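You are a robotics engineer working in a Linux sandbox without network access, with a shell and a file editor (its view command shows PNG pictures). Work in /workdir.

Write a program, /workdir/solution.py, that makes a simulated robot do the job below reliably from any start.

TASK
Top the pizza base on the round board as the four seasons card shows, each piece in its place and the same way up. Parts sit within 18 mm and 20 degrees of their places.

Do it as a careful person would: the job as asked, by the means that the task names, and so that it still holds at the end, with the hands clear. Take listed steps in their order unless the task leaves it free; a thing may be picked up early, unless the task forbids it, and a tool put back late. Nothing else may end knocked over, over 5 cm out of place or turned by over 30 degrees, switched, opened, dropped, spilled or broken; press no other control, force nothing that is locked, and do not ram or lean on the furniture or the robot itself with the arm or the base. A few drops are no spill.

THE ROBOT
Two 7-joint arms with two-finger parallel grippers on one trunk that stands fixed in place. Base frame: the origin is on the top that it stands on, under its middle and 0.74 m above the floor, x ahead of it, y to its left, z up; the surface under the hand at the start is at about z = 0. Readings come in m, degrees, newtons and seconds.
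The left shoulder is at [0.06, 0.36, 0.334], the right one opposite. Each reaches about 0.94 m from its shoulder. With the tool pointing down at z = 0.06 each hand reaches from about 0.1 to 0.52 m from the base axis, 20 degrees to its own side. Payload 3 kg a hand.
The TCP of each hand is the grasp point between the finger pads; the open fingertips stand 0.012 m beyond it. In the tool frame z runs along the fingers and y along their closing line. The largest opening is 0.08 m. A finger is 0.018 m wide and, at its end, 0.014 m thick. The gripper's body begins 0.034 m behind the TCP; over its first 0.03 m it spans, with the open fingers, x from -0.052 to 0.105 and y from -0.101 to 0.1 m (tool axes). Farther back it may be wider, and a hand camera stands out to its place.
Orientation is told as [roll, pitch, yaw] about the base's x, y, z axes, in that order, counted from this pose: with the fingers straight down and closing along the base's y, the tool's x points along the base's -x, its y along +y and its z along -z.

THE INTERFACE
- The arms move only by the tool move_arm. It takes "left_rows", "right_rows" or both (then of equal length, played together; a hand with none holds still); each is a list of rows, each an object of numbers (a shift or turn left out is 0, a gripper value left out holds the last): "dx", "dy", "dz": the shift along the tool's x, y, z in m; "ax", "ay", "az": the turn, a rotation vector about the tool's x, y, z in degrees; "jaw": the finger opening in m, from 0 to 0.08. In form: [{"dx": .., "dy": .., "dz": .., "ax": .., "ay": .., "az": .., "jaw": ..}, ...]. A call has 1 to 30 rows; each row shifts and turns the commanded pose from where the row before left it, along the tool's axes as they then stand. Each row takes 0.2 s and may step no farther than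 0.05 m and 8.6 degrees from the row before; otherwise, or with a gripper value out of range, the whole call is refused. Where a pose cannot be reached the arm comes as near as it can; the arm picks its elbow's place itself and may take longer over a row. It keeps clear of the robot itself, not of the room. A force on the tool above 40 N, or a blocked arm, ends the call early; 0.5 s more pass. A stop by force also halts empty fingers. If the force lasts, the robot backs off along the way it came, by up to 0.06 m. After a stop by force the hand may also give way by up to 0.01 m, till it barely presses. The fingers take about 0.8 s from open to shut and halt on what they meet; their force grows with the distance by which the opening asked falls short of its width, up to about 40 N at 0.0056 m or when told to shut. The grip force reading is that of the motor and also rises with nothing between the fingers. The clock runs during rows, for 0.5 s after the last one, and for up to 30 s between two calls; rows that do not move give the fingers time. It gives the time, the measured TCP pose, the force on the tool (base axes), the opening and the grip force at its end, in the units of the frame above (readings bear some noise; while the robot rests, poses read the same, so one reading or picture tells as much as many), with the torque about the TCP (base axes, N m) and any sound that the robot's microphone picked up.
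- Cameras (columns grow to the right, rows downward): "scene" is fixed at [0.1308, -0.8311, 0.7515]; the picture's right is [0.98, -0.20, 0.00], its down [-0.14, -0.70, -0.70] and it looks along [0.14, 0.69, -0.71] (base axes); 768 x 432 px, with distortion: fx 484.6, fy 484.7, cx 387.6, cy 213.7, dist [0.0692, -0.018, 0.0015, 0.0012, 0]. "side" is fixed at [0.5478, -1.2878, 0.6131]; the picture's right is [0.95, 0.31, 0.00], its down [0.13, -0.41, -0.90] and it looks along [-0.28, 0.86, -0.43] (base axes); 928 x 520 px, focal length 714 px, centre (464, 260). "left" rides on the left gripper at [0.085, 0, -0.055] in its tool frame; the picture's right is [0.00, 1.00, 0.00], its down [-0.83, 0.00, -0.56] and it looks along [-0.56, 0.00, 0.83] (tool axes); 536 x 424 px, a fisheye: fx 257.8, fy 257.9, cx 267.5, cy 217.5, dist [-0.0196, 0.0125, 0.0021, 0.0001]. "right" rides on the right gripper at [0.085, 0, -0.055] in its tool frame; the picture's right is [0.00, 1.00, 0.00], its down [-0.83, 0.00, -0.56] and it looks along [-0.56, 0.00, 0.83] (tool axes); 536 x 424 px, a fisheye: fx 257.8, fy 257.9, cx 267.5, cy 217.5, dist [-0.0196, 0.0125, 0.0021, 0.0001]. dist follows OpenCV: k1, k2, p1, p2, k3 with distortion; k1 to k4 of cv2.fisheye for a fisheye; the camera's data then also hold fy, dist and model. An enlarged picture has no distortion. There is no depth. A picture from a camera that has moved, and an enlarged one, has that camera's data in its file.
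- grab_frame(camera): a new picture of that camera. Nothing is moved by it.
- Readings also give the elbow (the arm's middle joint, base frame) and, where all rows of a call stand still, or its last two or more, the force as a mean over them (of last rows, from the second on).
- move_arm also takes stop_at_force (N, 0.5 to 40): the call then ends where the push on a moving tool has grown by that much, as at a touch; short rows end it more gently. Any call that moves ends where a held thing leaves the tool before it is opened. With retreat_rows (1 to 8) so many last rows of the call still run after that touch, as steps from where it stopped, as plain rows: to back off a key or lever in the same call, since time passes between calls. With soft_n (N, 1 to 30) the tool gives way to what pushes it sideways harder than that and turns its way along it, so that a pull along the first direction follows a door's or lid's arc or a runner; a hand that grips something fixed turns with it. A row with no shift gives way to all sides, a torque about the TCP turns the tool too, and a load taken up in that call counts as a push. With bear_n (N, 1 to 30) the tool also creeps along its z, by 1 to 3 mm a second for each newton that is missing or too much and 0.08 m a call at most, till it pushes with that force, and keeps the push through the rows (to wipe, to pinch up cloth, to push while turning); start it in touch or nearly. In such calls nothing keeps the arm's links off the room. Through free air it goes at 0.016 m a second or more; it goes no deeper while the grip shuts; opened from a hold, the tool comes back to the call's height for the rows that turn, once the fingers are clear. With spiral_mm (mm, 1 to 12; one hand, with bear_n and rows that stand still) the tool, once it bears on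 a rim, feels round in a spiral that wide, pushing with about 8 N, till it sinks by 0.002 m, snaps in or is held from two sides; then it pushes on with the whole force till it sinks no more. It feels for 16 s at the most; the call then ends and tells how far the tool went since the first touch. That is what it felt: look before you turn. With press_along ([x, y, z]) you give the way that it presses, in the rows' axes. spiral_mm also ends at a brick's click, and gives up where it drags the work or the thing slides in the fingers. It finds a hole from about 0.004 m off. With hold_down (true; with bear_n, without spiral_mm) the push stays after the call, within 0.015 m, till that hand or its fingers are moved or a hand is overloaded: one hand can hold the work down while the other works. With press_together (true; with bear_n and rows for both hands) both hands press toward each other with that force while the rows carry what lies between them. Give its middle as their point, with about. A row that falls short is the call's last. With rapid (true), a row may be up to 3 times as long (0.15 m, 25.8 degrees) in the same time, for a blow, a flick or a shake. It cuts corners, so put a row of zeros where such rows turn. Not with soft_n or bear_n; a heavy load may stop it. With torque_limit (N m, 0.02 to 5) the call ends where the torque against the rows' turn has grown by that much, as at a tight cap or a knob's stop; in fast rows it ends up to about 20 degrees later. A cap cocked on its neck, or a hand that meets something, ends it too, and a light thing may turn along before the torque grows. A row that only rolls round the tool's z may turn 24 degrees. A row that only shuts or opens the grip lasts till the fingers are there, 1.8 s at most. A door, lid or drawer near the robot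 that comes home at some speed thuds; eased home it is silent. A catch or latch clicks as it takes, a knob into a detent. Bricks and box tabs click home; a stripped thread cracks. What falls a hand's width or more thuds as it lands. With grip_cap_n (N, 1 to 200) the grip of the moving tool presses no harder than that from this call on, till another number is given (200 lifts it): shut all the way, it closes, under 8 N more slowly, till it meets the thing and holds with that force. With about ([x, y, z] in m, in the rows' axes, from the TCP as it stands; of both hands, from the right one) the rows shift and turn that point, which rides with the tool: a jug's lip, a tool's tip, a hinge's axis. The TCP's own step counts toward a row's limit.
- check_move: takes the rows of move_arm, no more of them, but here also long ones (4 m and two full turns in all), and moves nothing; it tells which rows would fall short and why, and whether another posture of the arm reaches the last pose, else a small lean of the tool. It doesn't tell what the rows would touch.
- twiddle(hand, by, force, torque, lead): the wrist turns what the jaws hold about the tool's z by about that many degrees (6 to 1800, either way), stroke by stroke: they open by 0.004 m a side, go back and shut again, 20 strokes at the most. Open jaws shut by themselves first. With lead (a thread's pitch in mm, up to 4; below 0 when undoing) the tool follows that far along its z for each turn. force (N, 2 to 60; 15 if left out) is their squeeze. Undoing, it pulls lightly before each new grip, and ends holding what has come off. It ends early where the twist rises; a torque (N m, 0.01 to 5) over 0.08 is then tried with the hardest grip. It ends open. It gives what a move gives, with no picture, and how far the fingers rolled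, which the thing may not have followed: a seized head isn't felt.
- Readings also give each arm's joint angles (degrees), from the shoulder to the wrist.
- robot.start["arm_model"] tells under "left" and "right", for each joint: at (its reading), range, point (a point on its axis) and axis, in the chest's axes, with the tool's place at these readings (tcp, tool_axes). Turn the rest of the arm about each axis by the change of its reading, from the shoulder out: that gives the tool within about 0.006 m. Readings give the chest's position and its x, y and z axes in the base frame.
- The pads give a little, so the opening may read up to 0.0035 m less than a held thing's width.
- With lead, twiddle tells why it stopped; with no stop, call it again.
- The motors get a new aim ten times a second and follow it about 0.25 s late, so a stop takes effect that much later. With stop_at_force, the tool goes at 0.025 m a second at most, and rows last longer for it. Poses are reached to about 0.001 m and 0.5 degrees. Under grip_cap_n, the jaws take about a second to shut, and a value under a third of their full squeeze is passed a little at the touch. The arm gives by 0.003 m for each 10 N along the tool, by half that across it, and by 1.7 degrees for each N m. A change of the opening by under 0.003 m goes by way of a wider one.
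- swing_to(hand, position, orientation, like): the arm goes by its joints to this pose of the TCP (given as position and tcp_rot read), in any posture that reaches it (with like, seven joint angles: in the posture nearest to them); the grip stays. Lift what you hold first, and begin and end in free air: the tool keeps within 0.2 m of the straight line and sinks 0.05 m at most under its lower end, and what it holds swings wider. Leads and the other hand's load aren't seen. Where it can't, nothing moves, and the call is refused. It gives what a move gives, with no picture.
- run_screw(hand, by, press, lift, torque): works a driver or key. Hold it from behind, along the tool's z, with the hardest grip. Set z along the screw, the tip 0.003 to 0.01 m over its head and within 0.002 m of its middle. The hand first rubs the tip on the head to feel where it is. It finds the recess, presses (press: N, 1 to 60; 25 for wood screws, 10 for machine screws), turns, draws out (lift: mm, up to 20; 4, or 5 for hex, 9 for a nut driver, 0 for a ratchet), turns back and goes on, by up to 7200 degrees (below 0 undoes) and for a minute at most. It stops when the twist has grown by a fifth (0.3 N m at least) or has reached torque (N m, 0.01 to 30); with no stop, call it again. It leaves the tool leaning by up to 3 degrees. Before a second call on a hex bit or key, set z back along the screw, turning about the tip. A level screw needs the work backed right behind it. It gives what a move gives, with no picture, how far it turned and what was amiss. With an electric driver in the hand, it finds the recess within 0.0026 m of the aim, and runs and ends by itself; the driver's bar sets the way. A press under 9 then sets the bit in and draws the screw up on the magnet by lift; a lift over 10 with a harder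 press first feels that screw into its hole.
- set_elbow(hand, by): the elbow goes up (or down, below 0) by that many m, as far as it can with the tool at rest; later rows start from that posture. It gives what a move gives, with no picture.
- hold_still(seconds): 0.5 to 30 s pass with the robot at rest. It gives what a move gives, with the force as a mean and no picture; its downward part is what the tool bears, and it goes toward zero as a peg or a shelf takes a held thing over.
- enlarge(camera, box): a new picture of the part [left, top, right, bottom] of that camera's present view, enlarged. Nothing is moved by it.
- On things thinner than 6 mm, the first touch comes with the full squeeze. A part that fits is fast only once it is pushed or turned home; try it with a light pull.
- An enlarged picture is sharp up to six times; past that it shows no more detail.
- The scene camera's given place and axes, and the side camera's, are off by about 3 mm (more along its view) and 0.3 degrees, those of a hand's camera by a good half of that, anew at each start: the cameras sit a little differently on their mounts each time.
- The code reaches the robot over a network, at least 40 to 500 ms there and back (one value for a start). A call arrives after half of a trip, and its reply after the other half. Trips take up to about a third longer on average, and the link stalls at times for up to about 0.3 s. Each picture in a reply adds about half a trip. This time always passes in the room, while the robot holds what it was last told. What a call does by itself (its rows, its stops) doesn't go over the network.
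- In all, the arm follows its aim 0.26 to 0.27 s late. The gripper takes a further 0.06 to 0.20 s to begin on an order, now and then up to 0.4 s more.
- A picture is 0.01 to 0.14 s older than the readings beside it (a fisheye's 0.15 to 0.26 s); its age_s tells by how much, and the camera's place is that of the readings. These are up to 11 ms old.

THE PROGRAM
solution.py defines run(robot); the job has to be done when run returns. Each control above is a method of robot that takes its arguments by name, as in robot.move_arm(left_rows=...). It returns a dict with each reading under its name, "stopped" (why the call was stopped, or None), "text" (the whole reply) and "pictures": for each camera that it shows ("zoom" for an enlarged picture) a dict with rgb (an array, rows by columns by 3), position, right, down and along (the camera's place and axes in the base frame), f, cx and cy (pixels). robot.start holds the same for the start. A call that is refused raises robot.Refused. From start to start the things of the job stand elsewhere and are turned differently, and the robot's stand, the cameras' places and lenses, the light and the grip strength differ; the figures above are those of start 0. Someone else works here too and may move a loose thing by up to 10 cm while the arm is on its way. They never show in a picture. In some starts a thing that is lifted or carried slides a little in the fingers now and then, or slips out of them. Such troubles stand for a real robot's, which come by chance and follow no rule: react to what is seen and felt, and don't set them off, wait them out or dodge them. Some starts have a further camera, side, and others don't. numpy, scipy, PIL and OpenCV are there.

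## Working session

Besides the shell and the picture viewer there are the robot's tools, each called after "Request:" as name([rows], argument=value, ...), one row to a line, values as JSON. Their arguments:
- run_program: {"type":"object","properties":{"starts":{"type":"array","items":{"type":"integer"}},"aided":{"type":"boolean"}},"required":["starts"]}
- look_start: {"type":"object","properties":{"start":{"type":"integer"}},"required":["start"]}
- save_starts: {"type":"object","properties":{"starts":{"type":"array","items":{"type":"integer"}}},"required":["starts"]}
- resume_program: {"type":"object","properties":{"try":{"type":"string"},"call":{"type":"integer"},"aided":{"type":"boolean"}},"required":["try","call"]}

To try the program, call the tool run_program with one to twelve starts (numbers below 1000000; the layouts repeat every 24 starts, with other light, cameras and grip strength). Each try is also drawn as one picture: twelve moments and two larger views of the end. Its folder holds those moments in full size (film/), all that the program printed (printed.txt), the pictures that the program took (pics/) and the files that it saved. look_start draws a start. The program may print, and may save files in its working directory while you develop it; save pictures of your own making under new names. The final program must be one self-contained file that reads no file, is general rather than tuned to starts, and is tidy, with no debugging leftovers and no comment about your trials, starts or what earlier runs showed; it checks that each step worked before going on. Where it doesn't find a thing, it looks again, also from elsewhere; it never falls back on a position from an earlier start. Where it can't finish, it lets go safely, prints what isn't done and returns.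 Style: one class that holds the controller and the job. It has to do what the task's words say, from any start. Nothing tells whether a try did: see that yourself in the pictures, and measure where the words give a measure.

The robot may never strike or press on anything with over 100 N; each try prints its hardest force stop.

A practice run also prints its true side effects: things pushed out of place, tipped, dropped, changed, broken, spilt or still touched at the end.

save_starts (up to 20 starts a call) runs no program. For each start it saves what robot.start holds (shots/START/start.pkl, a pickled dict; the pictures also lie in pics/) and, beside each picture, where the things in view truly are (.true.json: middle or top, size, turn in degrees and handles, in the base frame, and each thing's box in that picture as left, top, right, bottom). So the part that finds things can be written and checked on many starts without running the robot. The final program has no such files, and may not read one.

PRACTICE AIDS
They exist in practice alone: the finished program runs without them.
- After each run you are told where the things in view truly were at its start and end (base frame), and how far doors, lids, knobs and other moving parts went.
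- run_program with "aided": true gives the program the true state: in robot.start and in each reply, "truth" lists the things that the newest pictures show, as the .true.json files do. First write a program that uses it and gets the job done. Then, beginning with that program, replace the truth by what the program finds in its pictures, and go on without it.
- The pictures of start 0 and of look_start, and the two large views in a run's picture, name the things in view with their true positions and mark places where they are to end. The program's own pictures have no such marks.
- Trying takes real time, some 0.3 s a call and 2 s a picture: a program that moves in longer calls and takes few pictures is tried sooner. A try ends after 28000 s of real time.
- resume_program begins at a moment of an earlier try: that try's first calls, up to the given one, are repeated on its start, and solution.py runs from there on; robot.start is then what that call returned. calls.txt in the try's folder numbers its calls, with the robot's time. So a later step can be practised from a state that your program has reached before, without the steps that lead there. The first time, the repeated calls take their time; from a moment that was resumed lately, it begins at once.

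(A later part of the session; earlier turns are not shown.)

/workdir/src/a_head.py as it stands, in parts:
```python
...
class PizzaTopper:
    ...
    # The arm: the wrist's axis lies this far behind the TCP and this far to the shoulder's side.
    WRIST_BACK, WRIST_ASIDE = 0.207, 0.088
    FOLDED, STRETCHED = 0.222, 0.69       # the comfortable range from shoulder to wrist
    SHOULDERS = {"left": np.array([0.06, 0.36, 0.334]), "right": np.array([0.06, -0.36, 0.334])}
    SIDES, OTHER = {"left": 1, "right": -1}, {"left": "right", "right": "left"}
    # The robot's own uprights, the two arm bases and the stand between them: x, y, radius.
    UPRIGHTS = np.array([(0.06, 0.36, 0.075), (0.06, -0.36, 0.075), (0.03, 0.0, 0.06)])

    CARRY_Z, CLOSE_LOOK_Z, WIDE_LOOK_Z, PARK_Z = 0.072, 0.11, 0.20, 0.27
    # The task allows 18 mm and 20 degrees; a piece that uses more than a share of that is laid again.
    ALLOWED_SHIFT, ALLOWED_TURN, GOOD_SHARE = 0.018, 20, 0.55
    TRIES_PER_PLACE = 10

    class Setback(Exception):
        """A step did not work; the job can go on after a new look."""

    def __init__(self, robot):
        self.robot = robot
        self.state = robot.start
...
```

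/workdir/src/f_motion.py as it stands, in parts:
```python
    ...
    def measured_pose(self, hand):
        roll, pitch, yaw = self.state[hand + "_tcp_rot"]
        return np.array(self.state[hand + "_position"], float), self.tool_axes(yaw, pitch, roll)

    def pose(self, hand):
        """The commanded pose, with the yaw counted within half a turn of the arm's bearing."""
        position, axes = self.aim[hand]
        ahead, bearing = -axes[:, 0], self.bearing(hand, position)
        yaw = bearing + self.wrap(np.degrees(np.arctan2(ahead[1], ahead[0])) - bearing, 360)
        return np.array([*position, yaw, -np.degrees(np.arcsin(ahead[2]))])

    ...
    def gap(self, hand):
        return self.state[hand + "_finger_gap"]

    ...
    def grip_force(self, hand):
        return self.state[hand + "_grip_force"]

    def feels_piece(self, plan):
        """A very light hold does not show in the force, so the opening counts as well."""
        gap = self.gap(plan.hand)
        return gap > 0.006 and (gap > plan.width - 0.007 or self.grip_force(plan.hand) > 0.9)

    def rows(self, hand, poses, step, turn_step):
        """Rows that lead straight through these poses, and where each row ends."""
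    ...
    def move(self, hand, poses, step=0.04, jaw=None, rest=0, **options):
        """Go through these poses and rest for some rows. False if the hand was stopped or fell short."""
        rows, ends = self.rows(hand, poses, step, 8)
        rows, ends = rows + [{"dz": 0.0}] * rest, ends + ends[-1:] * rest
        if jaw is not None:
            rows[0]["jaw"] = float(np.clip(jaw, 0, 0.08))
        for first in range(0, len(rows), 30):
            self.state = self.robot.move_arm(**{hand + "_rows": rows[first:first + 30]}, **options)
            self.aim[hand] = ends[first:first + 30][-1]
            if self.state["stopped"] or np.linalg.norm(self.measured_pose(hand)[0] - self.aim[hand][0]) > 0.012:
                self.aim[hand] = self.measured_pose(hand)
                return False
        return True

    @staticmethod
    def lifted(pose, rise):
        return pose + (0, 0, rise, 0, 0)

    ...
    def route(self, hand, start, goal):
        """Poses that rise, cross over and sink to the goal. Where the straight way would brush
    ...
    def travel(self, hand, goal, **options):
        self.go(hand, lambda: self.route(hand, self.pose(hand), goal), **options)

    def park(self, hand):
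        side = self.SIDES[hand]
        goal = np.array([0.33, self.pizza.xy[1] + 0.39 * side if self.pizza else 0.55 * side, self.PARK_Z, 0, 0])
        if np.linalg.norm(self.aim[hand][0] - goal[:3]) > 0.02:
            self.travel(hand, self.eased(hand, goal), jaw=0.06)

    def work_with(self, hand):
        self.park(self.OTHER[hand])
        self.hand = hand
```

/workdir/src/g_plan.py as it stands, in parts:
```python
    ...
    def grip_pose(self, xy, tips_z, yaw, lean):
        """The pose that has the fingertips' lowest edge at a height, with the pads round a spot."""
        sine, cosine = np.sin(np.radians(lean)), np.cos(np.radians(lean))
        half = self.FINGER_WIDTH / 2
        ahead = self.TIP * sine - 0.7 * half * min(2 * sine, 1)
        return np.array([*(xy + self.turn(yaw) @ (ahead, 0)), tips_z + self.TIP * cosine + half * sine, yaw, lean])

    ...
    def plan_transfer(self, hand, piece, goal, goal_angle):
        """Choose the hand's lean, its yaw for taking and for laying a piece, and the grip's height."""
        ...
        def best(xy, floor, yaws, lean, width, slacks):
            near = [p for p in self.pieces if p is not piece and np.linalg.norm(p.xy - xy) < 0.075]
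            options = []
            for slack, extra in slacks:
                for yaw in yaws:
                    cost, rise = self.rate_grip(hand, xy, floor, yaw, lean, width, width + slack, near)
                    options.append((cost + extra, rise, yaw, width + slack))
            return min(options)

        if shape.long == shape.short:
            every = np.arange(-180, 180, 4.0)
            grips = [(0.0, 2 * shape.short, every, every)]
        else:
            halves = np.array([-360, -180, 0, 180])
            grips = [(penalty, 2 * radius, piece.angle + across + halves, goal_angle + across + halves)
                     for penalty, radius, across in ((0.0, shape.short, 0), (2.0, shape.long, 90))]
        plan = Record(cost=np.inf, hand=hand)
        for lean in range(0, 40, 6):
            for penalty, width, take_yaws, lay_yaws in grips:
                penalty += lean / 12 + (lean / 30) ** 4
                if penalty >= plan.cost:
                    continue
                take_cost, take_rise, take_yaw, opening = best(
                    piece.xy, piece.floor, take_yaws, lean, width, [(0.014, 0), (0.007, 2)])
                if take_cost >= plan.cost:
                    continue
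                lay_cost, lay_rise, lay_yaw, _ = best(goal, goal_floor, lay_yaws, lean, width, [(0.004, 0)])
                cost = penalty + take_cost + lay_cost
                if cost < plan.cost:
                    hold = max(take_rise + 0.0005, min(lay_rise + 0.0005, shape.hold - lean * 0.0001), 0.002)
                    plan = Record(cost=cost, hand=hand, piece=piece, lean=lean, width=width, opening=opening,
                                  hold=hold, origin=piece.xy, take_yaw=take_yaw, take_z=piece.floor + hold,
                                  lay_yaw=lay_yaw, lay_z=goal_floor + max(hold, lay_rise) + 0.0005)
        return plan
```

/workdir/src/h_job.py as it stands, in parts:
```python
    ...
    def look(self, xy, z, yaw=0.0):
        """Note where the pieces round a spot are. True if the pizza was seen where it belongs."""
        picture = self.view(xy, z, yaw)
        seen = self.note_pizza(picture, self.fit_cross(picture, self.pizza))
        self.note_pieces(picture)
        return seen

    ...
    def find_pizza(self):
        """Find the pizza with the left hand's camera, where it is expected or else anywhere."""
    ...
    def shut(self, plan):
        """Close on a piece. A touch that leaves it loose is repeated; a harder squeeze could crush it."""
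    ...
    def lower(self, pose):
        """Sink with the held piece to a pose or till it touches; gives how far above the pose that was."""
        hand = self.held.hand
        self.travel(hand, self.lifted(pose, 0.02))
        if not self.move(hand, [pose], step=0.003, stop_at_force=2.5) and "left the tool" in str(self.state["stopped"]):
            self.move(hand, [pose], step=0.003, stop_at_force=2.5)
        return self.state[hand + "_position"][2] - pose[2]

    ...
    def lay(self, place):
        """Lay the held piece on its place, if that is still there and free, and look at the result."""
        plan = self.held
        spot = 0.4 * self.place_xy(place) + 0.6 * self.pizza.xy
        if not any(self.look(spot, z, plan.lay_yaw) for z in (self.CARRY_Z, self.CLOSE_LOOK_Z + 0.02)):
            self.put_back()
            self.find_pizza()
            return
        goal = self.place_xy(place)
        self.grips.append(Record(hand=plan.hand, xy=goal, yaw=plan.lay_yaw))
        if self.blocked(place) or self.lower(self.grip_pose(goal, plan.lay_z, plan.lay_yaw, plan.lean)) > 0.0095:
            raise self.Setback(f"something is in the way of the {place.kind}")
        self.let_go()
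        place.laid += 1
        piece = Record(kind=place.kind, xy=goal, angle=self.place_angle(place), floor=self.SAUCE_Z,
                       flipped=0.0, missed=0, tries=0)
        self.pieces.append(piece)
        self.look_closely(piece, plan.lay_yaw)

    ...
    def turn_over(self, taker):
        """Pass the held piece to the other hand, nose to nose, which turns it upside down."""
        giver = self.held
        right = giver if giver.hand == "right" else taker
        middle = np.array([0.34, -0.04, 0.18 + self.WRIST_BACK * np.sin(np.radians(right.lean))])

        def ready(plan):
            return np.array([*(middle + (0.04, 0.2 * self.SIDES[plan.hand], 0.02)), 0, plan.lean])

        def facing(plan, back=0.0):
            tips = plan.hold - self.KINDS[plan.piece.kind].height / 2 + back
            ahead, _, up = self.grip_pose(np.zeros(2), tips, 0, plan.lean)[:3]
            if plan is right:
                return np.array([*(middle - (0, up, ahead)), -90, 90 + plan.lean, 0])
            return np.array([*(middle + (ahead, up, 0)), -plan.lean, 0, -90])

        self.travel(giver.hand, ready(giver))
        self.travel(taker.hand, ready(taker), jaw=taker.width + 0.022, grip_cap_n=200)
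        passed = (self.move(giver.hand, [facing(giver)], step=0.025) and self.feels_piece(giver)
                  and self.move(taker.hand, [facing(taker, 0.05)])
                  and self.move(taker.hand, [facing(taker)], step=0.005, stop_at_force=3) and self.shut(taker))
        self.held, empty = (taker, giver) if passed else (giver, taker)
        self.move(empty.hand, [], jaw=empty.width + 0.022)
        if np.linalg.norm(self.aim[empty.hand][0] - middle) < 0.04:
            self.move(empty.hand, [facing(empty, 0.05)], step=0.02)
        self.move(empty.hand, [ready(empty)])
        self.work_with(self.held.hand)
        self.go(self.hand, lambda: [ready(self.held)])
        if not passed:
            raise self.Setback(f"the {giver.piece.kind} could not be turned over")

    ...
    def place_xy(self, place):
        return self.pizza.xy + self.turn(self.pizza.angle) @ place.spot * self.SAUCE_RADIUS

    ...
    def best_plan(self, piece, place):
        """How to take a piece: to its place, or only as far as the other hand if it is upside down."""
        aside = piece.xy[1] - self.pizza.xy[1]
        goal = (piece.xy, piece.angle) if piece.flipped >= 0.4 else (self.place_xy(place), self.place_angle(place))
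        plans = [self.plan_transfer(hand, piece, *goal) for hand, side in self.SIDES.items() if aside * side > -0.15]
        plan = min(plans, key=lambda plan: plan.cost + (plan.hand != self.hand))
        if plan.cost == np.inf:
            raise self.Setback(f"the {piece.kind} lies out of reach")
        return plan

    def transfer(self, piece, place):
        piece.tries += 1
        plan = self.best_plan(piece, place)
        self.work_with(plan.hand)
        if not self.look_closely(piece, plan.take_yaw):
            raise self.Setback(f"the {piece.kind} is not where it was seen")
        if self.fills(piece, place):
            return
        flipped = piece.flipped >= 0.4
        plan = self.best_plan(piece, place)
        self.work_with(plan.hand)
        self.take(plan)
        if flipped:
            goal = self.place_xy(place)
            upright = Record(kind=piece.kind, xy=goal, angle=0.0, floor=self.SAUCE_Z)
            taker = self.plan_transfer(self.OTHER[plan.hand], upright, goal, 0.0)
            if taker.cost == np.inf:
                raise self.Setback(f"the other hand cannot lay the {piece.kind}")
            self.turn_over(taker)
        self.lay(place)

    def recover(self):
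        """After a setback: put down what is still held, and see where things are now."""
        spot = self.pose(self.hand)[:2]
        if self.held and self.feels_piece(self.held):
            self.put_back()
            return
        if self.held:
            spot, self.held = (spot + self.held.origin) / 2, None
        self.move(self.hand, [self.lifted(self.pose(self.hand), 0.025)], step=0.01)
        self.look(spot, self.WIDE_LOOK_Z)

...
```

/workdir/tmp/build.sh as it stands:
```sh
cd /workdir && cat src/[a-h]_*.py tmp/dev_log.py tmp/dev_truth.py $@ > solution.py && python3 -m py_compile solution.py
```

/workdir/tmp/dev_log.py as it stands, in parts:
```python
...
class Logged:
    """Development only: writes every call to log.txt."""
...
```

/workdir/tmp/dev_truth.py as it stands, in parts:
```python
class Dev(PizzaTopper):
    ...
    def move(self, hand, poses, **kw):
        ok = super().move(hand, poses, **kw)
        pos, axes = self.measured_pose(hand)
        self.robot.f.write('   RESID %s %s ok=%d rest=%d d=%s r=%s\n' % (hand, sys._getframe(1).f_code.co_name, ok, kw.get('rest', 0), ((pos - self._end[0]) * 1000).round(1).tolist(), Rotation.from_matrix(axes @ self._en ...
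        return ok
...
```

```bash
cd /workdir && for d in 022_start112 033_start112 034_start71 035_start71; do echo "#### $d"; awk '/^class Probe/{f=1} f' runs/$d/solution.py | sed -n '8,40p' | grep -vE "^def run|Probe\(Logged|self.park|^$" | cut -c9-220; done; for d in runs/033_start1012 runs/034_start71 runs/035_start1012; do echo "## $d"; cat $d/closures.txt 2>/dev/null | head -14; head -c 900 $d/printed.txt; done
```

```text
#### 022_start112
    hand = 'left' if piece.xy[1] > self.pizza.xy[1] else 'right'
    self.work_with(hand)
    piece.floor = self.TRAY_Z
    plan = self.plan_transfer(hand, piece, piece.xy, 0)
    pose = lambda z: self.grip_pose(plan.origin, z, plan.take_yaw, plan.lean)
    self.travel(hand, pose(0.04), jaw=0.051); self.move(hand, [pose(plan.take_z)], step=0.005, stop_at_force=3)
    out = [mode]
    def note(tag=''):
        out.append('%s%.1f/%.1f%s' % (tag, self.gap(hand) * 1000, self.state[hand + '_grip_force'], '!' if self.state['stopped'] else ''))
    for i in range(8):
        if mode == 'A': self.move(hand, [], jaw=0.0315, grip_cap_n=7)
        else:
            ramp = np.linspace(0.040, 0.030, 11) if mode == 'C' else np.linspace(0.040, 0.032, 13)
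            self.state = self.robot.move_arm(**{hand + '_rows': [{'jaw': float(j)} for j in ramp]}, grip_cap_n=7)
        note()
        if mode in 'BD':
            self.move(hand, [pose(0.03)], step=0.01); note('^')
            self.move(hand, [pose(plan.take_z + 0.0005)], step=0.005)
        self.move(hand, [], jaw=0.051)
    print(' '.join(out))
    self.move(hand, [pose(0.05)])
#### 033_start112
for n, piece in enumerate(pieces):
    hand = 'left' if piece.xy[1] > self.pizza.xy[1] else 'right'
    self.work_with(hand)
    piece.floor = self.TRAY_Z
    plan = self.plan_transfer(hand, piece, piece.xy, 0)
    if n == 0: plan.lean = 24
    pose = lambda z: self.grip_pose(plan.origin, z, plan.take_yaw, plan.lean)
    self.move(hand, self.route(hand, self.pose(hand), pose(0.03)), jaw=0.051, grip_cap_n=200)
    self.move(hand, [pose(plan.take_z + 0.0005)], step=0.003, stop_at_force=3)
    def rd(): return '%.1f %.1f' % (self.gap(hand) * 1000, self.state[hand + '_grip_force'])
    for i in range(18):
        mode = 'ABC'[(i + n) % 3]
        self.move(hand, [], jaw=0.041 if mode == 'C' else 0.051)
        if mode == 'B':
            self.state = self.robot.move_arm(**{hand + '_rows': [{'jaw': 0.0, 'dx': 0.001}, {'dx': -0.001}] + [{'dz': 0.0}] * 10}, grip_cap_n=1)
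        else:
            self.move(hand, [], jaw=0.0, grip_cap_n=1)
        a = rd()
        self.move(hand, [], rest=8); b = rd()
        f.write('%s %d %s %d %s %s\n' % (hand, plan.lean, mode, i, a, b)); f.flush()
        if self.gap(hand) < 0.0298: break
    self.move(hand, [], jaw=0.044); self.move(hand, [pose(0.035)])
#### 034_start71
for n, piece in enumerate(pieces):
    hand = 'left' if piece.xy[1] > self.pizza.xy[1] else 'right'
    self.work_with(hand)
    piece.floor = self.TRAY_Z
    plan = self.plan_transfer(hand, piece, piece.xy, 0)
    pose = lambda z: self.grip_pose(plan.origin, z, plan.take_yaw, plan.lean)
    self.move(hand, self.route(hand, self.pose(hand), pose(0.03)), jaw=0.051, grip_cap_n=200)
    self.move(hand, [pose(plan.take_z + 0.0005)], step=0.003, stop_at_force=3)
    def rd(): return '%.1f:%.1f/%.1f' % (self.state['t'] - t0, self.gap(hand) * 1000, self.state[hand + '_grip_force'])
    sign = 1
    for i in range(16):
        self.move(hand, [], jaw=0.042)
        cap = (1, 2, 3, 1)[(i + n) % 4]
        t0 = self.state['t']; out = []
        extra = i // 4 % 3
        for k in range(5):
            sign = -sign
            rows = [{'dx': 0.0005 * sign}]
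            if k == 0: rows[0]['jaw'] = 0.0; rows += [{'dz': 0.0}] * extra
            self.state = self.robot.move_arm(**{hand + '_rows': rows}, grip_cap_n=cap if k == 0 else 1)
            out.append(rd())
        f.write('%s %d cap%d x%d %s\n' % (hand, i, cap, extra, ' '.join(out))); f.flush()
        if self.gap(hand) < 0.0298: break
    self.move(hand, [], jaw=0.044); self.move(hand, [pose(0.035)])
#### 035_start71
for n, piece in enumerate(pieces):
    hand = 'left' if piece.xy[1] > self.pizza.xy[1] else 'right'
    self.work_with(hand)
    piece.floor = self.TRAY_Z
    plan = self.plan_transfer(hand, piece, piece.xy, 0)
    pose = lambda z: self.grip_pose(plan.origin, z, plan.take_yaw, plan.lean)
    self.move(hand, self.route(hand, self.pose(hand), pose(0.03)), jaw=0.051, grip_cap_n=200)
    self.move(hand, [pose(plan.take_z + 0.0005)], step=0.003, stop_at_force=3)
    def rd():
        dt = self.state['t'] - self.t0; self.t0 = self.state['t']
        return '%.1f:%.1f/%.1f' % (dt, self.gap(hand) * 1000, self.state[hand + '_grip_force'])
    count = 0
    for i in range(24):
        self.move(hand, [], jaw=0.051); self.t0 = self.state['t']
        self.move(hand, [], jaw=0.0, grip_cap_n=1)
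        out = [rd()]; mode = '-'
        if self.grip_force(hand) > 1.5 or self.gap(hand) < 0.0345:
            count += 1
            mode = 'NSB'[(count + n) % 3]
            if mode != 'N': time.sleep(1.0); self.t0 += 1
            opt = {'grip_cap_n': 2.5} if mode == 'B' and (self.grip_force(hand) > 2.5 or self.gap(hand) < 0.0315) else {}
            for k in range(3):
                self.state = self.robot.move_arm(**{hand + '_rows': [{'dz': -0.0005}, {'dz': 0.0}, {'dz': 0.0}, {'dz': 0.0005}]}, **opt)
                opt = {}
                out.append(rd())
        f.write('%s %d %s %s\n' % (hand, i, mode, ' '.join(out))); f.flush()
        if self.gap(hand) < 0.0285: break
    self.move(hand, [], jaw=0.044); self.move(hand, [pose(0.035)])
## runs/033_start1012
left 24 A 0 35.5 1.3 35.5 0.5
left 24 B 1 35.8 0.5 35.8 1.0
left 24 C 2 35.4 1.3 35.4 1.2
left 24 A 3 36.1 0.7 36.1 0.3
left 24 B 4 35.0 0.9 35.0 1.3
left 24 C 5 32.7 14.0 32.1 3.5
left 24 A 6 32.9 1.5 32.9 2.6
left 24 B 7 35.8 0.6 35.8 0.4
left 24 C 8 35.4 0.9 35.3 1.0
left 24 A 9 35.6 1.4 35.7 0.8
left 24 B 10 35.9 0.6 35.9 0.3
left 24 C 11 35.9 7.6 33.9 2.0
left 24 A 12 33.7 3.0 33.6 2.1
left 24 B 13 31.7 4.2 31.8 3.4
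## runs/034_start71
left 0 cap1 x0 1.8:33.7/1.0 2.7:33.8/1.9 3.6:33.8/1.4 4.5:33.8/0.7 5.4:33.8/1.6
left 1 cap2 x0 1.3:32.6/6.3 2.2:31.8/2.9 3.1:31.8/2.9 4.0:31.9/2.8 4.9:31.9/2.9
left 2 cap3 x0 2.3:31.1/4.7 3.2:30.9/3.6 4.1:30.9/3.9 5.0:30.9/3.4 5.9:30.9/3.7
left 3 cap1 x0 1.5:33.1/1.1 2.4:33.1/1.1 3.3:33.5/0.9 4.2:33.5/1.6 5.1:33.5/1.2
left 4 cap1 x1 1.9:36.0/1.0 3.3:31.3/2.7 4.2:31.3/2.1 5.1:31.3/2.3 6.0:31.3/2.6
left 5 cap2 x1 1.7:31.6/3.2 2.6:31.6/2.4 3.5:31.6/3.0 4.3:31.6/2.8 5.2:31.6/3.0
left 6 cap3 x1 1.9:32.6/1.9 2.9:32.6/2.4 3.8:32.6/1.8 4.6:32.6/1.7 5.5:32.6/1.9
left 7 cap1 x1 1.9:32.1/2.0 2.8:32.1/1.5 3.7:32.1/2.2 4.6:32.1/2.3 5.5:32.1/2.5
left 8 cap1 x2 2.1:33.3/0.5 3.0:33.3/0.7 3.9:33.3/1.2 4.8:33.3/1.0 5.7:33.3/1.1
left 9 cap2 x2 1.9:33.1/1.7 2.8:33.1/0.7 3.8:33.1/1.1 4.7:33.1/1.5 5.6:33.1/1.6
left 10 cap3 x2 2.1:30.3/4.1 3.5:30.5/3.5 4.9:30.6/3.5 5.8:30.6/4.0 6.7:30.6/3.5
left 11 cap1 x2 1.7:34.7/0.8 2.6:34.7/0.9 3.5:34.7/1.1 4.5:34.7/1.0 5.3:34.7/1.4
left 12 cap1 x0 1.5:35.1/0.1 2.4:35.3/1.6 3.3:35.2/1.0 4.1:35.2/1.6 5.0:35.1/0.7
left 13 cap2 x0 1.4:33.1/2.2 2.2:32.8/1.8 3.2:32.8/2.1 4.1:32.8/1.3 5.0:32.8/2.1
## runs/035_start1012
left 0 - 2.5:36.3/0.8
left 1 S 2.7:32.9/9.1 1.6:29.9/3.7 1.7:30.2/3.5 1.7:30.2/3.5
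left 2 B 2.9:33.7/1.5 1.7:33.5/0.3 1.7:33.5/0.9 1.7:33.5/1.0
left 3 N 2.3:33.1/1.5 1.7:32.9/1.1 1.7:32.9/1.1 1.6:32.9/1.3
left 4 S 2.5:33.3/1.4 1.6:33.3/0.8 1.7:33.3/0.9 1.7:33.3/0.7
left 5 B 2.3:32.9/1.1 1.6:33.2/1.2 1.7:33.2/0.8 1.7:33.2/1.5
left 6 N 2.3:33.4/1.5 1.7:33.3/0.7 1.6:33.3/1.2 1.7:33.3/0.7
left 7 S 2.4:33.5/0.7 1.7:33.5/0.9 1.6:33.5/0.7 1.7:33.5/0.4
left 8 B 2.5:33.2/1.0 1.6:33.2/1.2 1.7:33.2/1.9 1.7:33.2/0.9
left 9 N 3.0:34.1/0.4 2.2:28.6/4.1 1.7:29.4/3.7 1.7:29.5/3.9
left 10 S 2.4:34.0/0.2 1.7:29.6/3.1 1.7:29.7/3.2 1.6:29.7/3.2
left 11 B 2.5:32.5/0.7 1.6:32.5/1.0 1.7:32.5/1.2 1.7:32.5/0.7
left 12 N 2.7:32.7/2.1 1.6:32.7/0.8 1.7:32.7/0.9 1.6:32.7/0.7
left 13 S 3.0:29.3/0.5 2.2:28.7/3.6 2.3:29.1/3.3 1.7:29.1/3.8
```

```bash
cd /workdir && for d in $(ls -d runs/0[0-3]* | awk -F_ '!s[$1]++'); do echo "$d: $(grep -h -E 'grip_cap_n' $d/solution.py | grep -v 200 | sed 's/^ *//' | cut -c1-130 | sort -u | tr '\n' ';' | cut -c1-300)"; done
```

```text
runs/004_start0: 
runs/005_start0: 
runs/006_start19: 
runs/007_start0: self.move(hand, [], jaw=opening, grip_cap_n=self.GRIP_FORCE);
runs/008_start0: self.move(hand, [], jaw=opening, grip_cap_n=self.GRIP_FORCE);
runs/009_start0: self.move(hand, [], jaw=opening, grip_cap_n=self.GRIP_FORCE);
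runs/010_start0: 
runs/011_start0: 
runs/012_start0: 
runs/013_start0: self.move(hand, [], jaw=0.0, grip_cap_n=shape.force);
runs/014_start26: self.move(hand, [], jaw=0.0, grip_cap_n=shape.force);
runs/015_start28: self.move(hand, [], jaw=0.0, grip_cap_n=shape.force);
runs/016_start0: self.move(b, [], jaw=shut, grip_cap_n=force); self.say(b, 'b shut');self.move(hand, [], jaw=0.0, grip_cap_n=shape.force);self.move(hand, [], jaw=shut, grip_cap_n=force);
runs/017_start1: self.move(b, [], jaw=shut, grip_cap_n=force); self.say(b, 'b shut');self.move(hand, [], jaw=0.0, grip_cap_n=shape.force);self.move(hand, [], jaw=shut, grip_cap_n=force);
runs/018_start102: self.move(plan.hand, [], jaw=self.KINDS[plan.piece.kind].shut, grip_cap_n=self.SQUEEZE);
runs/019_start102: self.move(plan.hand, [], jaw=self.KINDS[plan.piece.kind].shut, grip_cap_n=self.SQUEEZE);
runs/020_start112: self.move(hand, [], jaw=0, grip_cap_n=c, rest=3); note('[%d]' % c);self.move(hand, [], jaw=jaw, grip_cap_n=cap); note('%.1fs ' % (self.state['t'] - t));self.move(plan.hand, [], jaw=self.KINDS[plan.piece.kind].shut, grip_cap_n=self.SQUEEZE);
runs/021_start112: out.append(show(mv([{'dz': 0.002 * sign, 'jaw': jaw}], grip_cap_n=cap), t));t = mv([{'jaw': 0.06}], grip_cap_n=4)['t']; t = mv([{'dz': 0.0}])['t'];
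runs/022_start112: if mode == 'A': self.move(hand, [], jaw=0.0315, grip_cap_n=7);self.move(plan.hand, [], jaw=self.KINDS[plan.piece.kind].shut, grip_cap_n=self.SQUEEZE);self.state = self.robot.move_arm(**{hand + '_rows': [{'jaw': float(j)} for j in ramp]}, grip_cap_n=7);
runs/023_start112: if mode == 'A': self.move(hand, [], jaw=0, grip_cap_n=1);if mode == 'B': self.move(hand, [], jaw=0, grip_cap_n=2.5);self.move(plan.hand, [], jaw=self.KINDS[plan.piece.kind].shut, grip_cap_n=self.SQUEEZE);
runs/024_start112: self.move(hand, [], jaw=jaw, grip_cap_n=cap);self.move(plan.hand, [], jaw=self.KINDS[plan.piece.kind].shut, grip_cap_n=self.SQUEEZE);
runs/025_start102: self.move(hand, [], jaw=0, grip_cap_n=1); note();self.move(plan.hand, [], jaw=self.KINDS[plan.piece.kind].shut, grip_cap_n=self.SQUEEZE);
runs/026_start123: self.move(plan.hand, [], jaw=0.0, grip_cap_n=self.KINDS[plan.piece.kind].squeeze);
runs/027_start112: self.move(hand, [], jaw=0, grip_cap_n=cap); note();self.move(plan.hand, [], jaw=0.0, grip_cap_n=self.KINDS[plan.piece.kind].squeeze);
runs/028_start200: self.move(plan.hand, [], jaw=0.0, grip_cap_n=self.KINDS[plan.piece.kind].squeeze);
runs/029_start204: self.move(plan.hand, [], jaw=0.0, grip_cap_n=self.KINDS[plan.piece.kind].squeeze);
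runs/030_start1012: self.move(plan.hand, [], jaw=0.0, grip_cap_n=self.KINDS[plan.piece.kind].squeeze);
runs/032_start112: self.move(plan.hand, [], jaw=0.0, grip_cap_n=self.KINDS[plan.piece.kind].squeeze);
runs/033_start1012: self.move(hand, [], jaw=0.0, grip_cap_n=1);self.move(plan.hand, [], jaw=0.0, grip_cap_n=self.KINDS[plan.piece.kind].squeeze);self.state = self.robot.move_arm(**{hand + '_rows': [{'jaw': 0.0, 'dx': 0.001}, {'dx': -0.001}] + [{'dz': 0.0}] * 10}, grip_cap_n=;
runs/034_start41: self.move(plan.hand, [], jaw=0.0, grip_cap_n=self.KINDS[plan.piece.kind].squeeze);self.state = self.robot.move_arm(**{hand + '_rows': rows}, grip_cap_n=cap if k == 0 else 1);
runs/035_start1012: opt = {'grip_cap_n': 2.5} if mode == 'B' and (self.grip_force(hand) > 2.5 or self.gap(hand) < 0.0315) else {};self.move(hand, [], jaw=0.0, grip_cap_n=1);self.move(plan.hand, [], jaw=0.0, grip_cap_n=self.KINDS[plan.piece.kind].squeeze);
runs/036_start1012: self.move(plan.hand, [], jaw=0.0, grip_cap_n=self.KINDS[plan.piece.kind].squeeze);self.state = self.robot.move_arm(**{hand + '_rows': [{'dx': 0.0005 * sign, 'jaw': 0.0}]}, grip_cap_n=1);
runs/037_start102: self.move(plan.hand, [], jaw=0.0, grip_cap_n=self.KINDS[plan.piece.kind].squeeze);
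runs/038_start102: self.move(plan.hand, [], jaw=0.0, grip_cap_n=self.KINDS[plan.piece.kind].squeeze);
runs/039_start107: self.move(plan.hand, [], jaw=0.0, grip_cap_n=self.KINDS[plan.piece.kind].squeeze);
```

```bash
cd /workdir && awk '/^class Probe/{f=1} f' runs/024_start112/solution.py | sed -n '6,30p' | cut -c9-200; for d in runs/024* runs/023_start112; do echo "## $d"; head -c 1800 $d/printed.txt; done
```

```text
pieces = sorted((p for p in self.pieces if p.kind == 'mozzarella'), key=lambda p: -p.xy[1])
for piece, mode in zip(pieces, 'ABCD'):
    hand = 'left' if piece.xy[1] > self.pizza.xy[1] else 'right'
    self.work_with(hand)
    piece.floor = self.TRAY_Z
    plan = self.plan_transfer(hand, piece, piece.xy, 0)
    pose = lambda z: self.grip_pose(plan.origin, z, plan.take_yaw, plan.lean)
    self.travel(hand, pose(0.04), jaw=0.051); self.move(hand, [pose(plan.take_z)], step=0.005, stop_at_force=3)
    out = [mode]
    def note(tag=''):
        out.append('%s%.1f/%.1f%s' % (tag, self.gap(hand) * 1000, self.state[hand + '_grip_force'], '!' if self.state['stopped'] else ''))
    cap, jaw = dict(A=(1, 0.0315), B=(2, 0.0315), C=(1, 0.033), D=(2, 0.030))[mode]
    for i in range(8):
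        self.move(hand, [], jaw=jaw, grip_cap_n=cap)
        note()
        self.move(hand, [], rest=12); note('>')
        self.move(hand, [], jaw=0.046)
    print(' '.join(out))
    self.move(hand, [pose(0.05)])
self.park(self.hand)

robot):
e(Logged(robot)).run()
## runs/024_start112
A 35.2/0.7 >32.1/3.2! 34.3/1.0 >34.3/1.3 34.1/0.6 >34.1/0.5 34.5/1.0 >34.5/0.9 34.1/0.9 >34.1/1.4 33.9/1.7 >33.8/1.0 35.3/0.9 >35.3/0.8 33.2/6.5 >31.7/2.8!
B 33.8/1.5 >32.6/3.1 34.6/8.0 >32.1/3.2 33.7/5.0 >32.9/2.5 31.7/4.5 >32.6/7.4! 34.4/2.3 >34.1/1.5 34.9/0.8 >34.9/0.7 34.2/1.6 >34.1/1.6 35.0/1.2 >31.8/1.9!
C 36.0/0.5 >33.0/0.0! 33.0/0.8 >33.2/1.0! 34.0/0.9 >46.9/0.1! 33.1/1.0 >33.1/0.6! 33.7/9.7 >33.1/0.2! 32.6/1.2 >33.2/0.5 33.4/0.0 >33.4/0.3 32.4/0.9 >32.4/0.6
D 33.5/1.7 >33.5/2.2 33.7/0.2 >31.3/5.0 34.6/8.4 >32.8/2.8 33.9/6.6 >32.5/2.8 33.7/1.5 >33.7/2.3 34.2/4.7 >33.4/2.1 34.0/5.7 >32.9/2.2 34.5/1.9 >34.6/1.3
## runs/024_start41
A 35.3/0.7 >35.3/0.4 35.6/0.8 >35.6/0.4 33.1/2.7 >33.1/2.4 34.6/1.4 >34.6/1.7 34.7/1.6 >34.7/1.0 35.4/0.8 >32.1/2.8 35.5/0.5 >35.5/0.4 33.4/2.1 >32.9/2.0
B 32.9/0.9 >32.5/2.9 33.5/6.5 >32.6/3.0! 34.8/1.3 >34.6/0.8 35.0/1.4 >32.9/2.7 33.3/0.8 >46.1/0.0! 32.1/6.7 >31.3/0.0! 31.4/1.8! >31.4/0.9 31.8/1.0 >31.4/0.0!
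C 35.7/1.0 >35.7/1.4 36.1/0.7 >36.1/1.0 36.1/0.6 >36.1/0.2 36.4/0.4 >33.8/2.3! 35.9/0.8 >35.9/0.6 36.4/0.7 >36.4/0.7 36.5/0.3 >34.2/2.0 36.5/0.9 >36.5/0.9
D 33.2/5.4 >32.5/3.7 35.2/1.5 >32.1/3.4 35.0/1.0 >35.0/1.5 35.4/1.2 >30.0/0.0! 30.9/0.5 >29.8/0.8 29.3/3.3 >30.0/0.4 30.1/0.4 >30.0/0.5! 25.3/15.8 >30.0/0.6
## runs/024_start71
A 35.4/0.7 >35.4/0.6 36.2/0.6 >32.4/3.1 36.5/0.6 >33.0/2.8 36.4/7.7 >33.7/2.5 35.8/1.2 >35.8/1.2 34.7/7.1 >33.6/2.1 35.9/0.9 >35.9/0.4 33.6/4.5 >32.4/3.1
B 34.0/6.5 >32.6/2.1 34.7/1.1 >40.0/0.1! 31.8/1.2 >31.7/0.8 31.2/0.7! >31.2/1.3 28.5/22.6 >31.5/0.0! 31.4/0.0 >31.4/0.1 31.6/0.0 >31.6/0.0 30.8/0.9 >31.7/0.0
C 36.3/0.1 >36.3/0.7 36.5/0.7 >32.9/0.5! 33.3/0.6 >33.3/0.8 32.6/1.3 >33.2/0.4 33.6/0.5 >33.0/0.2 28.0/17.2 >33.1/0.1 33.1/0.1 >33.1/0.4 33.5/0.4 >33.5/0.3
D 32.9/7.4 >31.7/4.1 33.6/5.4 >32.9/2.6 34.0/3.3 >33.7/2.3 34.6/1.7 >34.6/1.3 35.1/1.9 >35.1/2.0 34.4/8.1 >33.2/2.4 34.8/1.4 >34.8/1.6 33.8/4.7 >33.5/2.3
## runs/023_start112
A 35.2/0.7 >31.1/4.0 35.1/0.8 >30.5/2.3 35.3/0.9 >29.7/11.3 32.0/3.4 >31.3/2.7 30.6/11.6 >28.9/4.2 32.4/1.0 >32.2/0.8 31.9/2.0 >31.9/1.1 32.3/1.2 >32.3/0.5
B 32.9/5.5 >32.3/3.5 33.2/5.7 >32.4/3.4 32.0/4.6 >31.8/3.7 34.6/1.8 >30.9/4.9 34.4/1.8 >30.6/5.3 33.4/3.3 >33.2/2.2 32.9/5.3 >32.2/2.9 34.1/2.2 >29.1/12.0
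C 33.9/0.1! >33.7/1.4 33.7/1.0 >33.7/0.7 34.0/2.0! >36.1/0.0! 33.7/1.2! >33.7/1.7 33.7/1.0 >33.8/1.3! 33.0/0.2! >33.4/0.8 33.6/0.0! >33.5/0.3 29.1/19.0 >33.5/0.5
D 34.2/2.0 >34.2/2.0 33.6/1.7! >33.6/2.5 34.0/2.2 >34.0/1.7 33.8/2.2! >33.8/2.2 34.1/1.9 >34.1/1.8 33.2/3.2 >36.8/0.0! 35.9/0.0! >33.6/1.5 34.8/5.9! >33.8/2.1
```

```bash
cd /workdir && python3 - <<'E'
def edit(p,*pairs):
    s=open(p).read()
    for old,new in pairs:
        assert s.count(old)==1,(p,old)
        s=s.replace(old,new)
    open(p,'w').write(s)
edit('src/f_motion.py',
('''        """Go through these poses and rest for some rows. False if the hand was stopped or fell short."""
''','''        """Go through these poses and rest for some rows; after a rest, rows count from the measured pose.
        False if the hand was stopped or fell short."""
'''),
('''                return False
        return True
''','''                return False
        if rest:
            self.aim[hand] = self.measured_pose(hand)
        return True
'''))
edit('src/g_plan.py',
('''            near = [p for p in self.pieces if p is not piece and np.linalg.norm(p.xy - xy) < 0.075]
''','''            near = [p for p in self.pieces if p is not piece and np.linalg.norm([*(p.xy - xy), p.floor - floor]) < 0.075]
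'''),
('''            halves = np.array([-360, -180, 0, 180])
            grips = [(penalty, 2 * radius, piece.angle + across + halves, goal_angle + across + halves)
                     for penalty, radius, across in ((0.0, shape.short, 0), (2.0, shape.long, 90))]
''','''            # Taken askew, a long piece swings round between the pads till it lies along them.
            halves = np.array([-360, -180, 0, 180])
            grips = [(penalty, 2 * radius, piece.angle + across + askew + halves, goal_angle + across + halves)
                     for penalty, radius, across, askew in ((0, shape.short, 0, 0), (2, shape.long, 90, 0),
                                                            (5, shape.short, 0, 35), (5, shape.short, 0, -35))]
'''),
('''                    hold = max(take_rise + 0.0005, min(lay_rise + 0.0005, shape.hold - lean * 0.0001), 0.002)
''','''                    hold = max(take_rise + 0.0005, min(lay_rise + 0.0005, shape.hold - lean * 0.0001))
                    hold = np.clip(hold, 0.002, 0.55 * shape.height)
'''))
edit('src/h_job.py',
('''        self.travel(hand, self.lifted(pose, 0.02))
''','''        self.travel(hand, self.lifted(pose, 0.02), rest=2)
'''),
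('''        middle = np.array([0.34, -0.04, 0.18 + self.WRIST_BACK * np.sin(np.radians(right.lean))])
''','''        middle = self.HANDOVER + (0, 0, self.WRIST_BACK * np.sin(np.radians(right.lean)))
'''),
('''            goal = self.place_xy(place)
            upright = Record(kind=piece.kind, xy=goal, angle=0.0, floor=self.SAUCE_Z)
            taker = self.plan_transfer(self.OTHER[plan.hand], upright, goal, 0.0)
''','''            upright = Record(kind=piece.kind, xy=self.HANDOVER[:2], angle=0.0, floor=self.HANDOVER[2])
            taker = self.plan_transfer(self.OTHER[plan.hand], upright, self.place_xy(place), 0.0)
'''),
('''            plan = min(plans''','''            plan = min(plans''') if False else ('''    def recover(self):''','''    def recover(self):'''))
edit('src/a_head.py',
('''    CARRY_Z, CLOSE_LOOK_Z, WIDE_LOOK_Z, PARK_Z = 0.072, 0.11, 0.20, 0.27
''','''    CARRY_Z, CLOSE_LOOK_Z, WIDE_LOOK_Z, PARK_Z = 0.072, 0.11, 0.20, 0.27
    HANDOVER = np.array([0.34, -0.04, 0.18])      # where the hands meet to turn a piece over
'''))
E
grep -n "put_back" -A5 src/h_job.py | sed -n 1,40p | grep -n "origin"; sh tmp/build.sh && echo built
```

```text
11:231-            self.lower(self.grip_pose(plan.origin, plan.take_z + 0.001, plan.take_yaw, plan.lean))
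13:233-        self.look(plan.origin, self.WIDE_LOOK_Z)
18:349-            spot, self.held = (spot + self.held.origin) / 2, None
built
```

```bash
cd /workdir && cat > tmp/edit.py <<'E'
def edit(p,*pairs):
    p='/workdir/src/'+p; s=open(p).read()
    for old,new in pairs:
        assert s.count(old)==1,(p,old)
        s=s.replace(old,new)
    open(p,'w').write(s)
E
cd tmp && python3 - <<'E'
from edit import edit
edit('h_job.py',
('''                raise self.Setback(f"the other hand cannot lay the {piece.kind}")
''','''                raise self.Setback(f"the other hand cannot lay the {piece.kind}")
            taker.origin, taker.take_yaw, taker.take_z = self.place_xy(place), taker.lay_yaw, taker.lay_z
'''),
('''        passed = (self.move(giver.hand, [facing(giver)], step=0.025) and self.feels_piece(giver)
                  and self.move(taker.hand, [facing(taker, 0.05)])
                  and self.move(taker.hand, [facing(taker)], step=0.005, stop_at_force=3) and self.shut(taker))
''','''        passed = all(self.move(plan.hand, [facing(plan, 0.04)], step=0.025, rest=2)
                     and self.move(plan.hand, [facing(plan)], step=0.005, stop_at_force=3) and self.feels_piece(giver)
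                     for plan in (giver, taker)) and self.shut(taker)
'''),
('''        if np.linalg.norm(self.aim[empty.hand][0] - middle) < 0.04:''','''        if np.linalg.norm(self.aim[empty.hand][0] - middle) < 0.035:'''))
E
cat > probe_ab.py <<'E'

class Probe(Dev):
    USE_TRUTH = True
    MODES = dict(A=(1, 0.0, True), B=(1, 0.0305, True), C=(1, 0.0, False), D=(1, 0.028, True))
    def run(self):
        self.find_pizza(); self.look(self.pizza.xy, 0.2)
        for hand in self.SIDES: self.trays[hand] = Record(xy=self.pizza.xy + (0, 0.26 * self.SIDES[hand]), angle=0)
        def slices():
            T = self.robot.last.get('truth'); T = T['things'] if isinstance(T, dict) else T
            return [t for t in T if 'mozz' in t['name']]
        self.pieces = []
        for hand in self.SIDES:
            self.work_with(hand); self.look(self.pizza.xy + (-0.07, 0.26 * self.SIDES[hand]), 0.2)
        pieces = sorted((p for p in self.pieces if p.kind == 'mozzarella'), key=lambda p: -p.xy[1])
        f = open('closures.txt', 'w')
        k = int(abs(self.robot.start['pictures']['scene']['position'][0]) * 1e4) + SHIFT
        for n, piece in enumerate(pieces):
            hand = 'left' if piece.xy[1] > self.pizza.xy[1] else 'right'
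            self.work_with(hand); piece.floor = self.TRAY_Z
            mode = ORDER[(n + k) % len(ORDER)]; cap, jaw, repeat = self.MODES[mode]
            plan = self.plan_transfer(hand, piece, piece.xy, 0)
            lows = []; slips = 0
            def rd(): return '%.1f/%.1f%s' % (self.gap(hand) * 1000, self.grip_force(hand), '!' if self.state['stopped'] else '')
            for i in range(CYCLES):
                pose = lambda z: self.grip_pose(piece.xy, z, plan.take_yaw, plan.lean)
                self.move(hand, self.route(hand, self.pose(hand), pose(0.035)) if i == 0 else [pose(0.035)], jaw=0.051, grip_cap_n=200, rest=2)
                if i % 4 == 0 or lost:
                    self.robot.grab_frame(camera=hand)
                    t = min(slices(), key=lambda t: np.linalg.norm(t['centre'][:2] - piece.xy), default=None)
                    if t is None or t['tilt'] > 20 and t['tilt'] < 160 or np.linalg.norm(t['centre'][:2] - piece.xy) > 0.02: f.write('gone\n'); break
                    piece.xy = np.array(t['centre'][:2]); self.move(hand, [pose(0.035)])
                self.move(hand, [pose(plan.take_z + 0.0003)], step=0.005, stop_at_force=3)
                out = []
                for again in range(8):
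                    if again: self.move(hand, [], jaw=0.051)
                    self.move(hand, [], jaw=jaw, grip_cap_n=cap); out.append(rd())
                    dent = 0.037 - self.gap(hand)
                    if not repeat or self.grip_force(hand) > (0.9 if dent > 0.002 else 1.5) or dent > 0.005: break
                self.move(hand, [pose(0.035)], step=0.025); out.append('^' + rd()); low = self.gap(hand)
                self.move(hand, [pose(0.05), pose(0.05) + (0.04, 0, 0, 0, 0), pose(0.035)], step=0.025, rest=3); out.append(rd())
                lost = not 0.027 < self.gap(hand) < 0.038; slips += lost
                if not lost: lows.append(min(low, self.gap(hand)))
                self.move(hand, [pose(0.03 if lost else plan.take_z + 0.001)], step=0.01)
                self.move(hand, [], jaw=0.044)
                f.write('%s %s %d %s%s\n' % (mode, hand, plan.lean, ' '.join(out), ' LOST' * lost)); f.flush()
            print(mode, hand, (piece.xy * 1000).round(), 'n', len(lows), 'slips', slips, 'lowest', (np.sort(lows)[:3] * 1000).round(1))
            self.move(hand, [pose(0.04)])
        self.park(self.hand)
ORDER, SHIFT, CYCLES = 'AB', 0, 20
def run(robot):
    Probe(Logged(robot)).run()
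E
cd .. && sh tmp/build.sh tmp/probe_ab.py && echo built
```

```text
built
```

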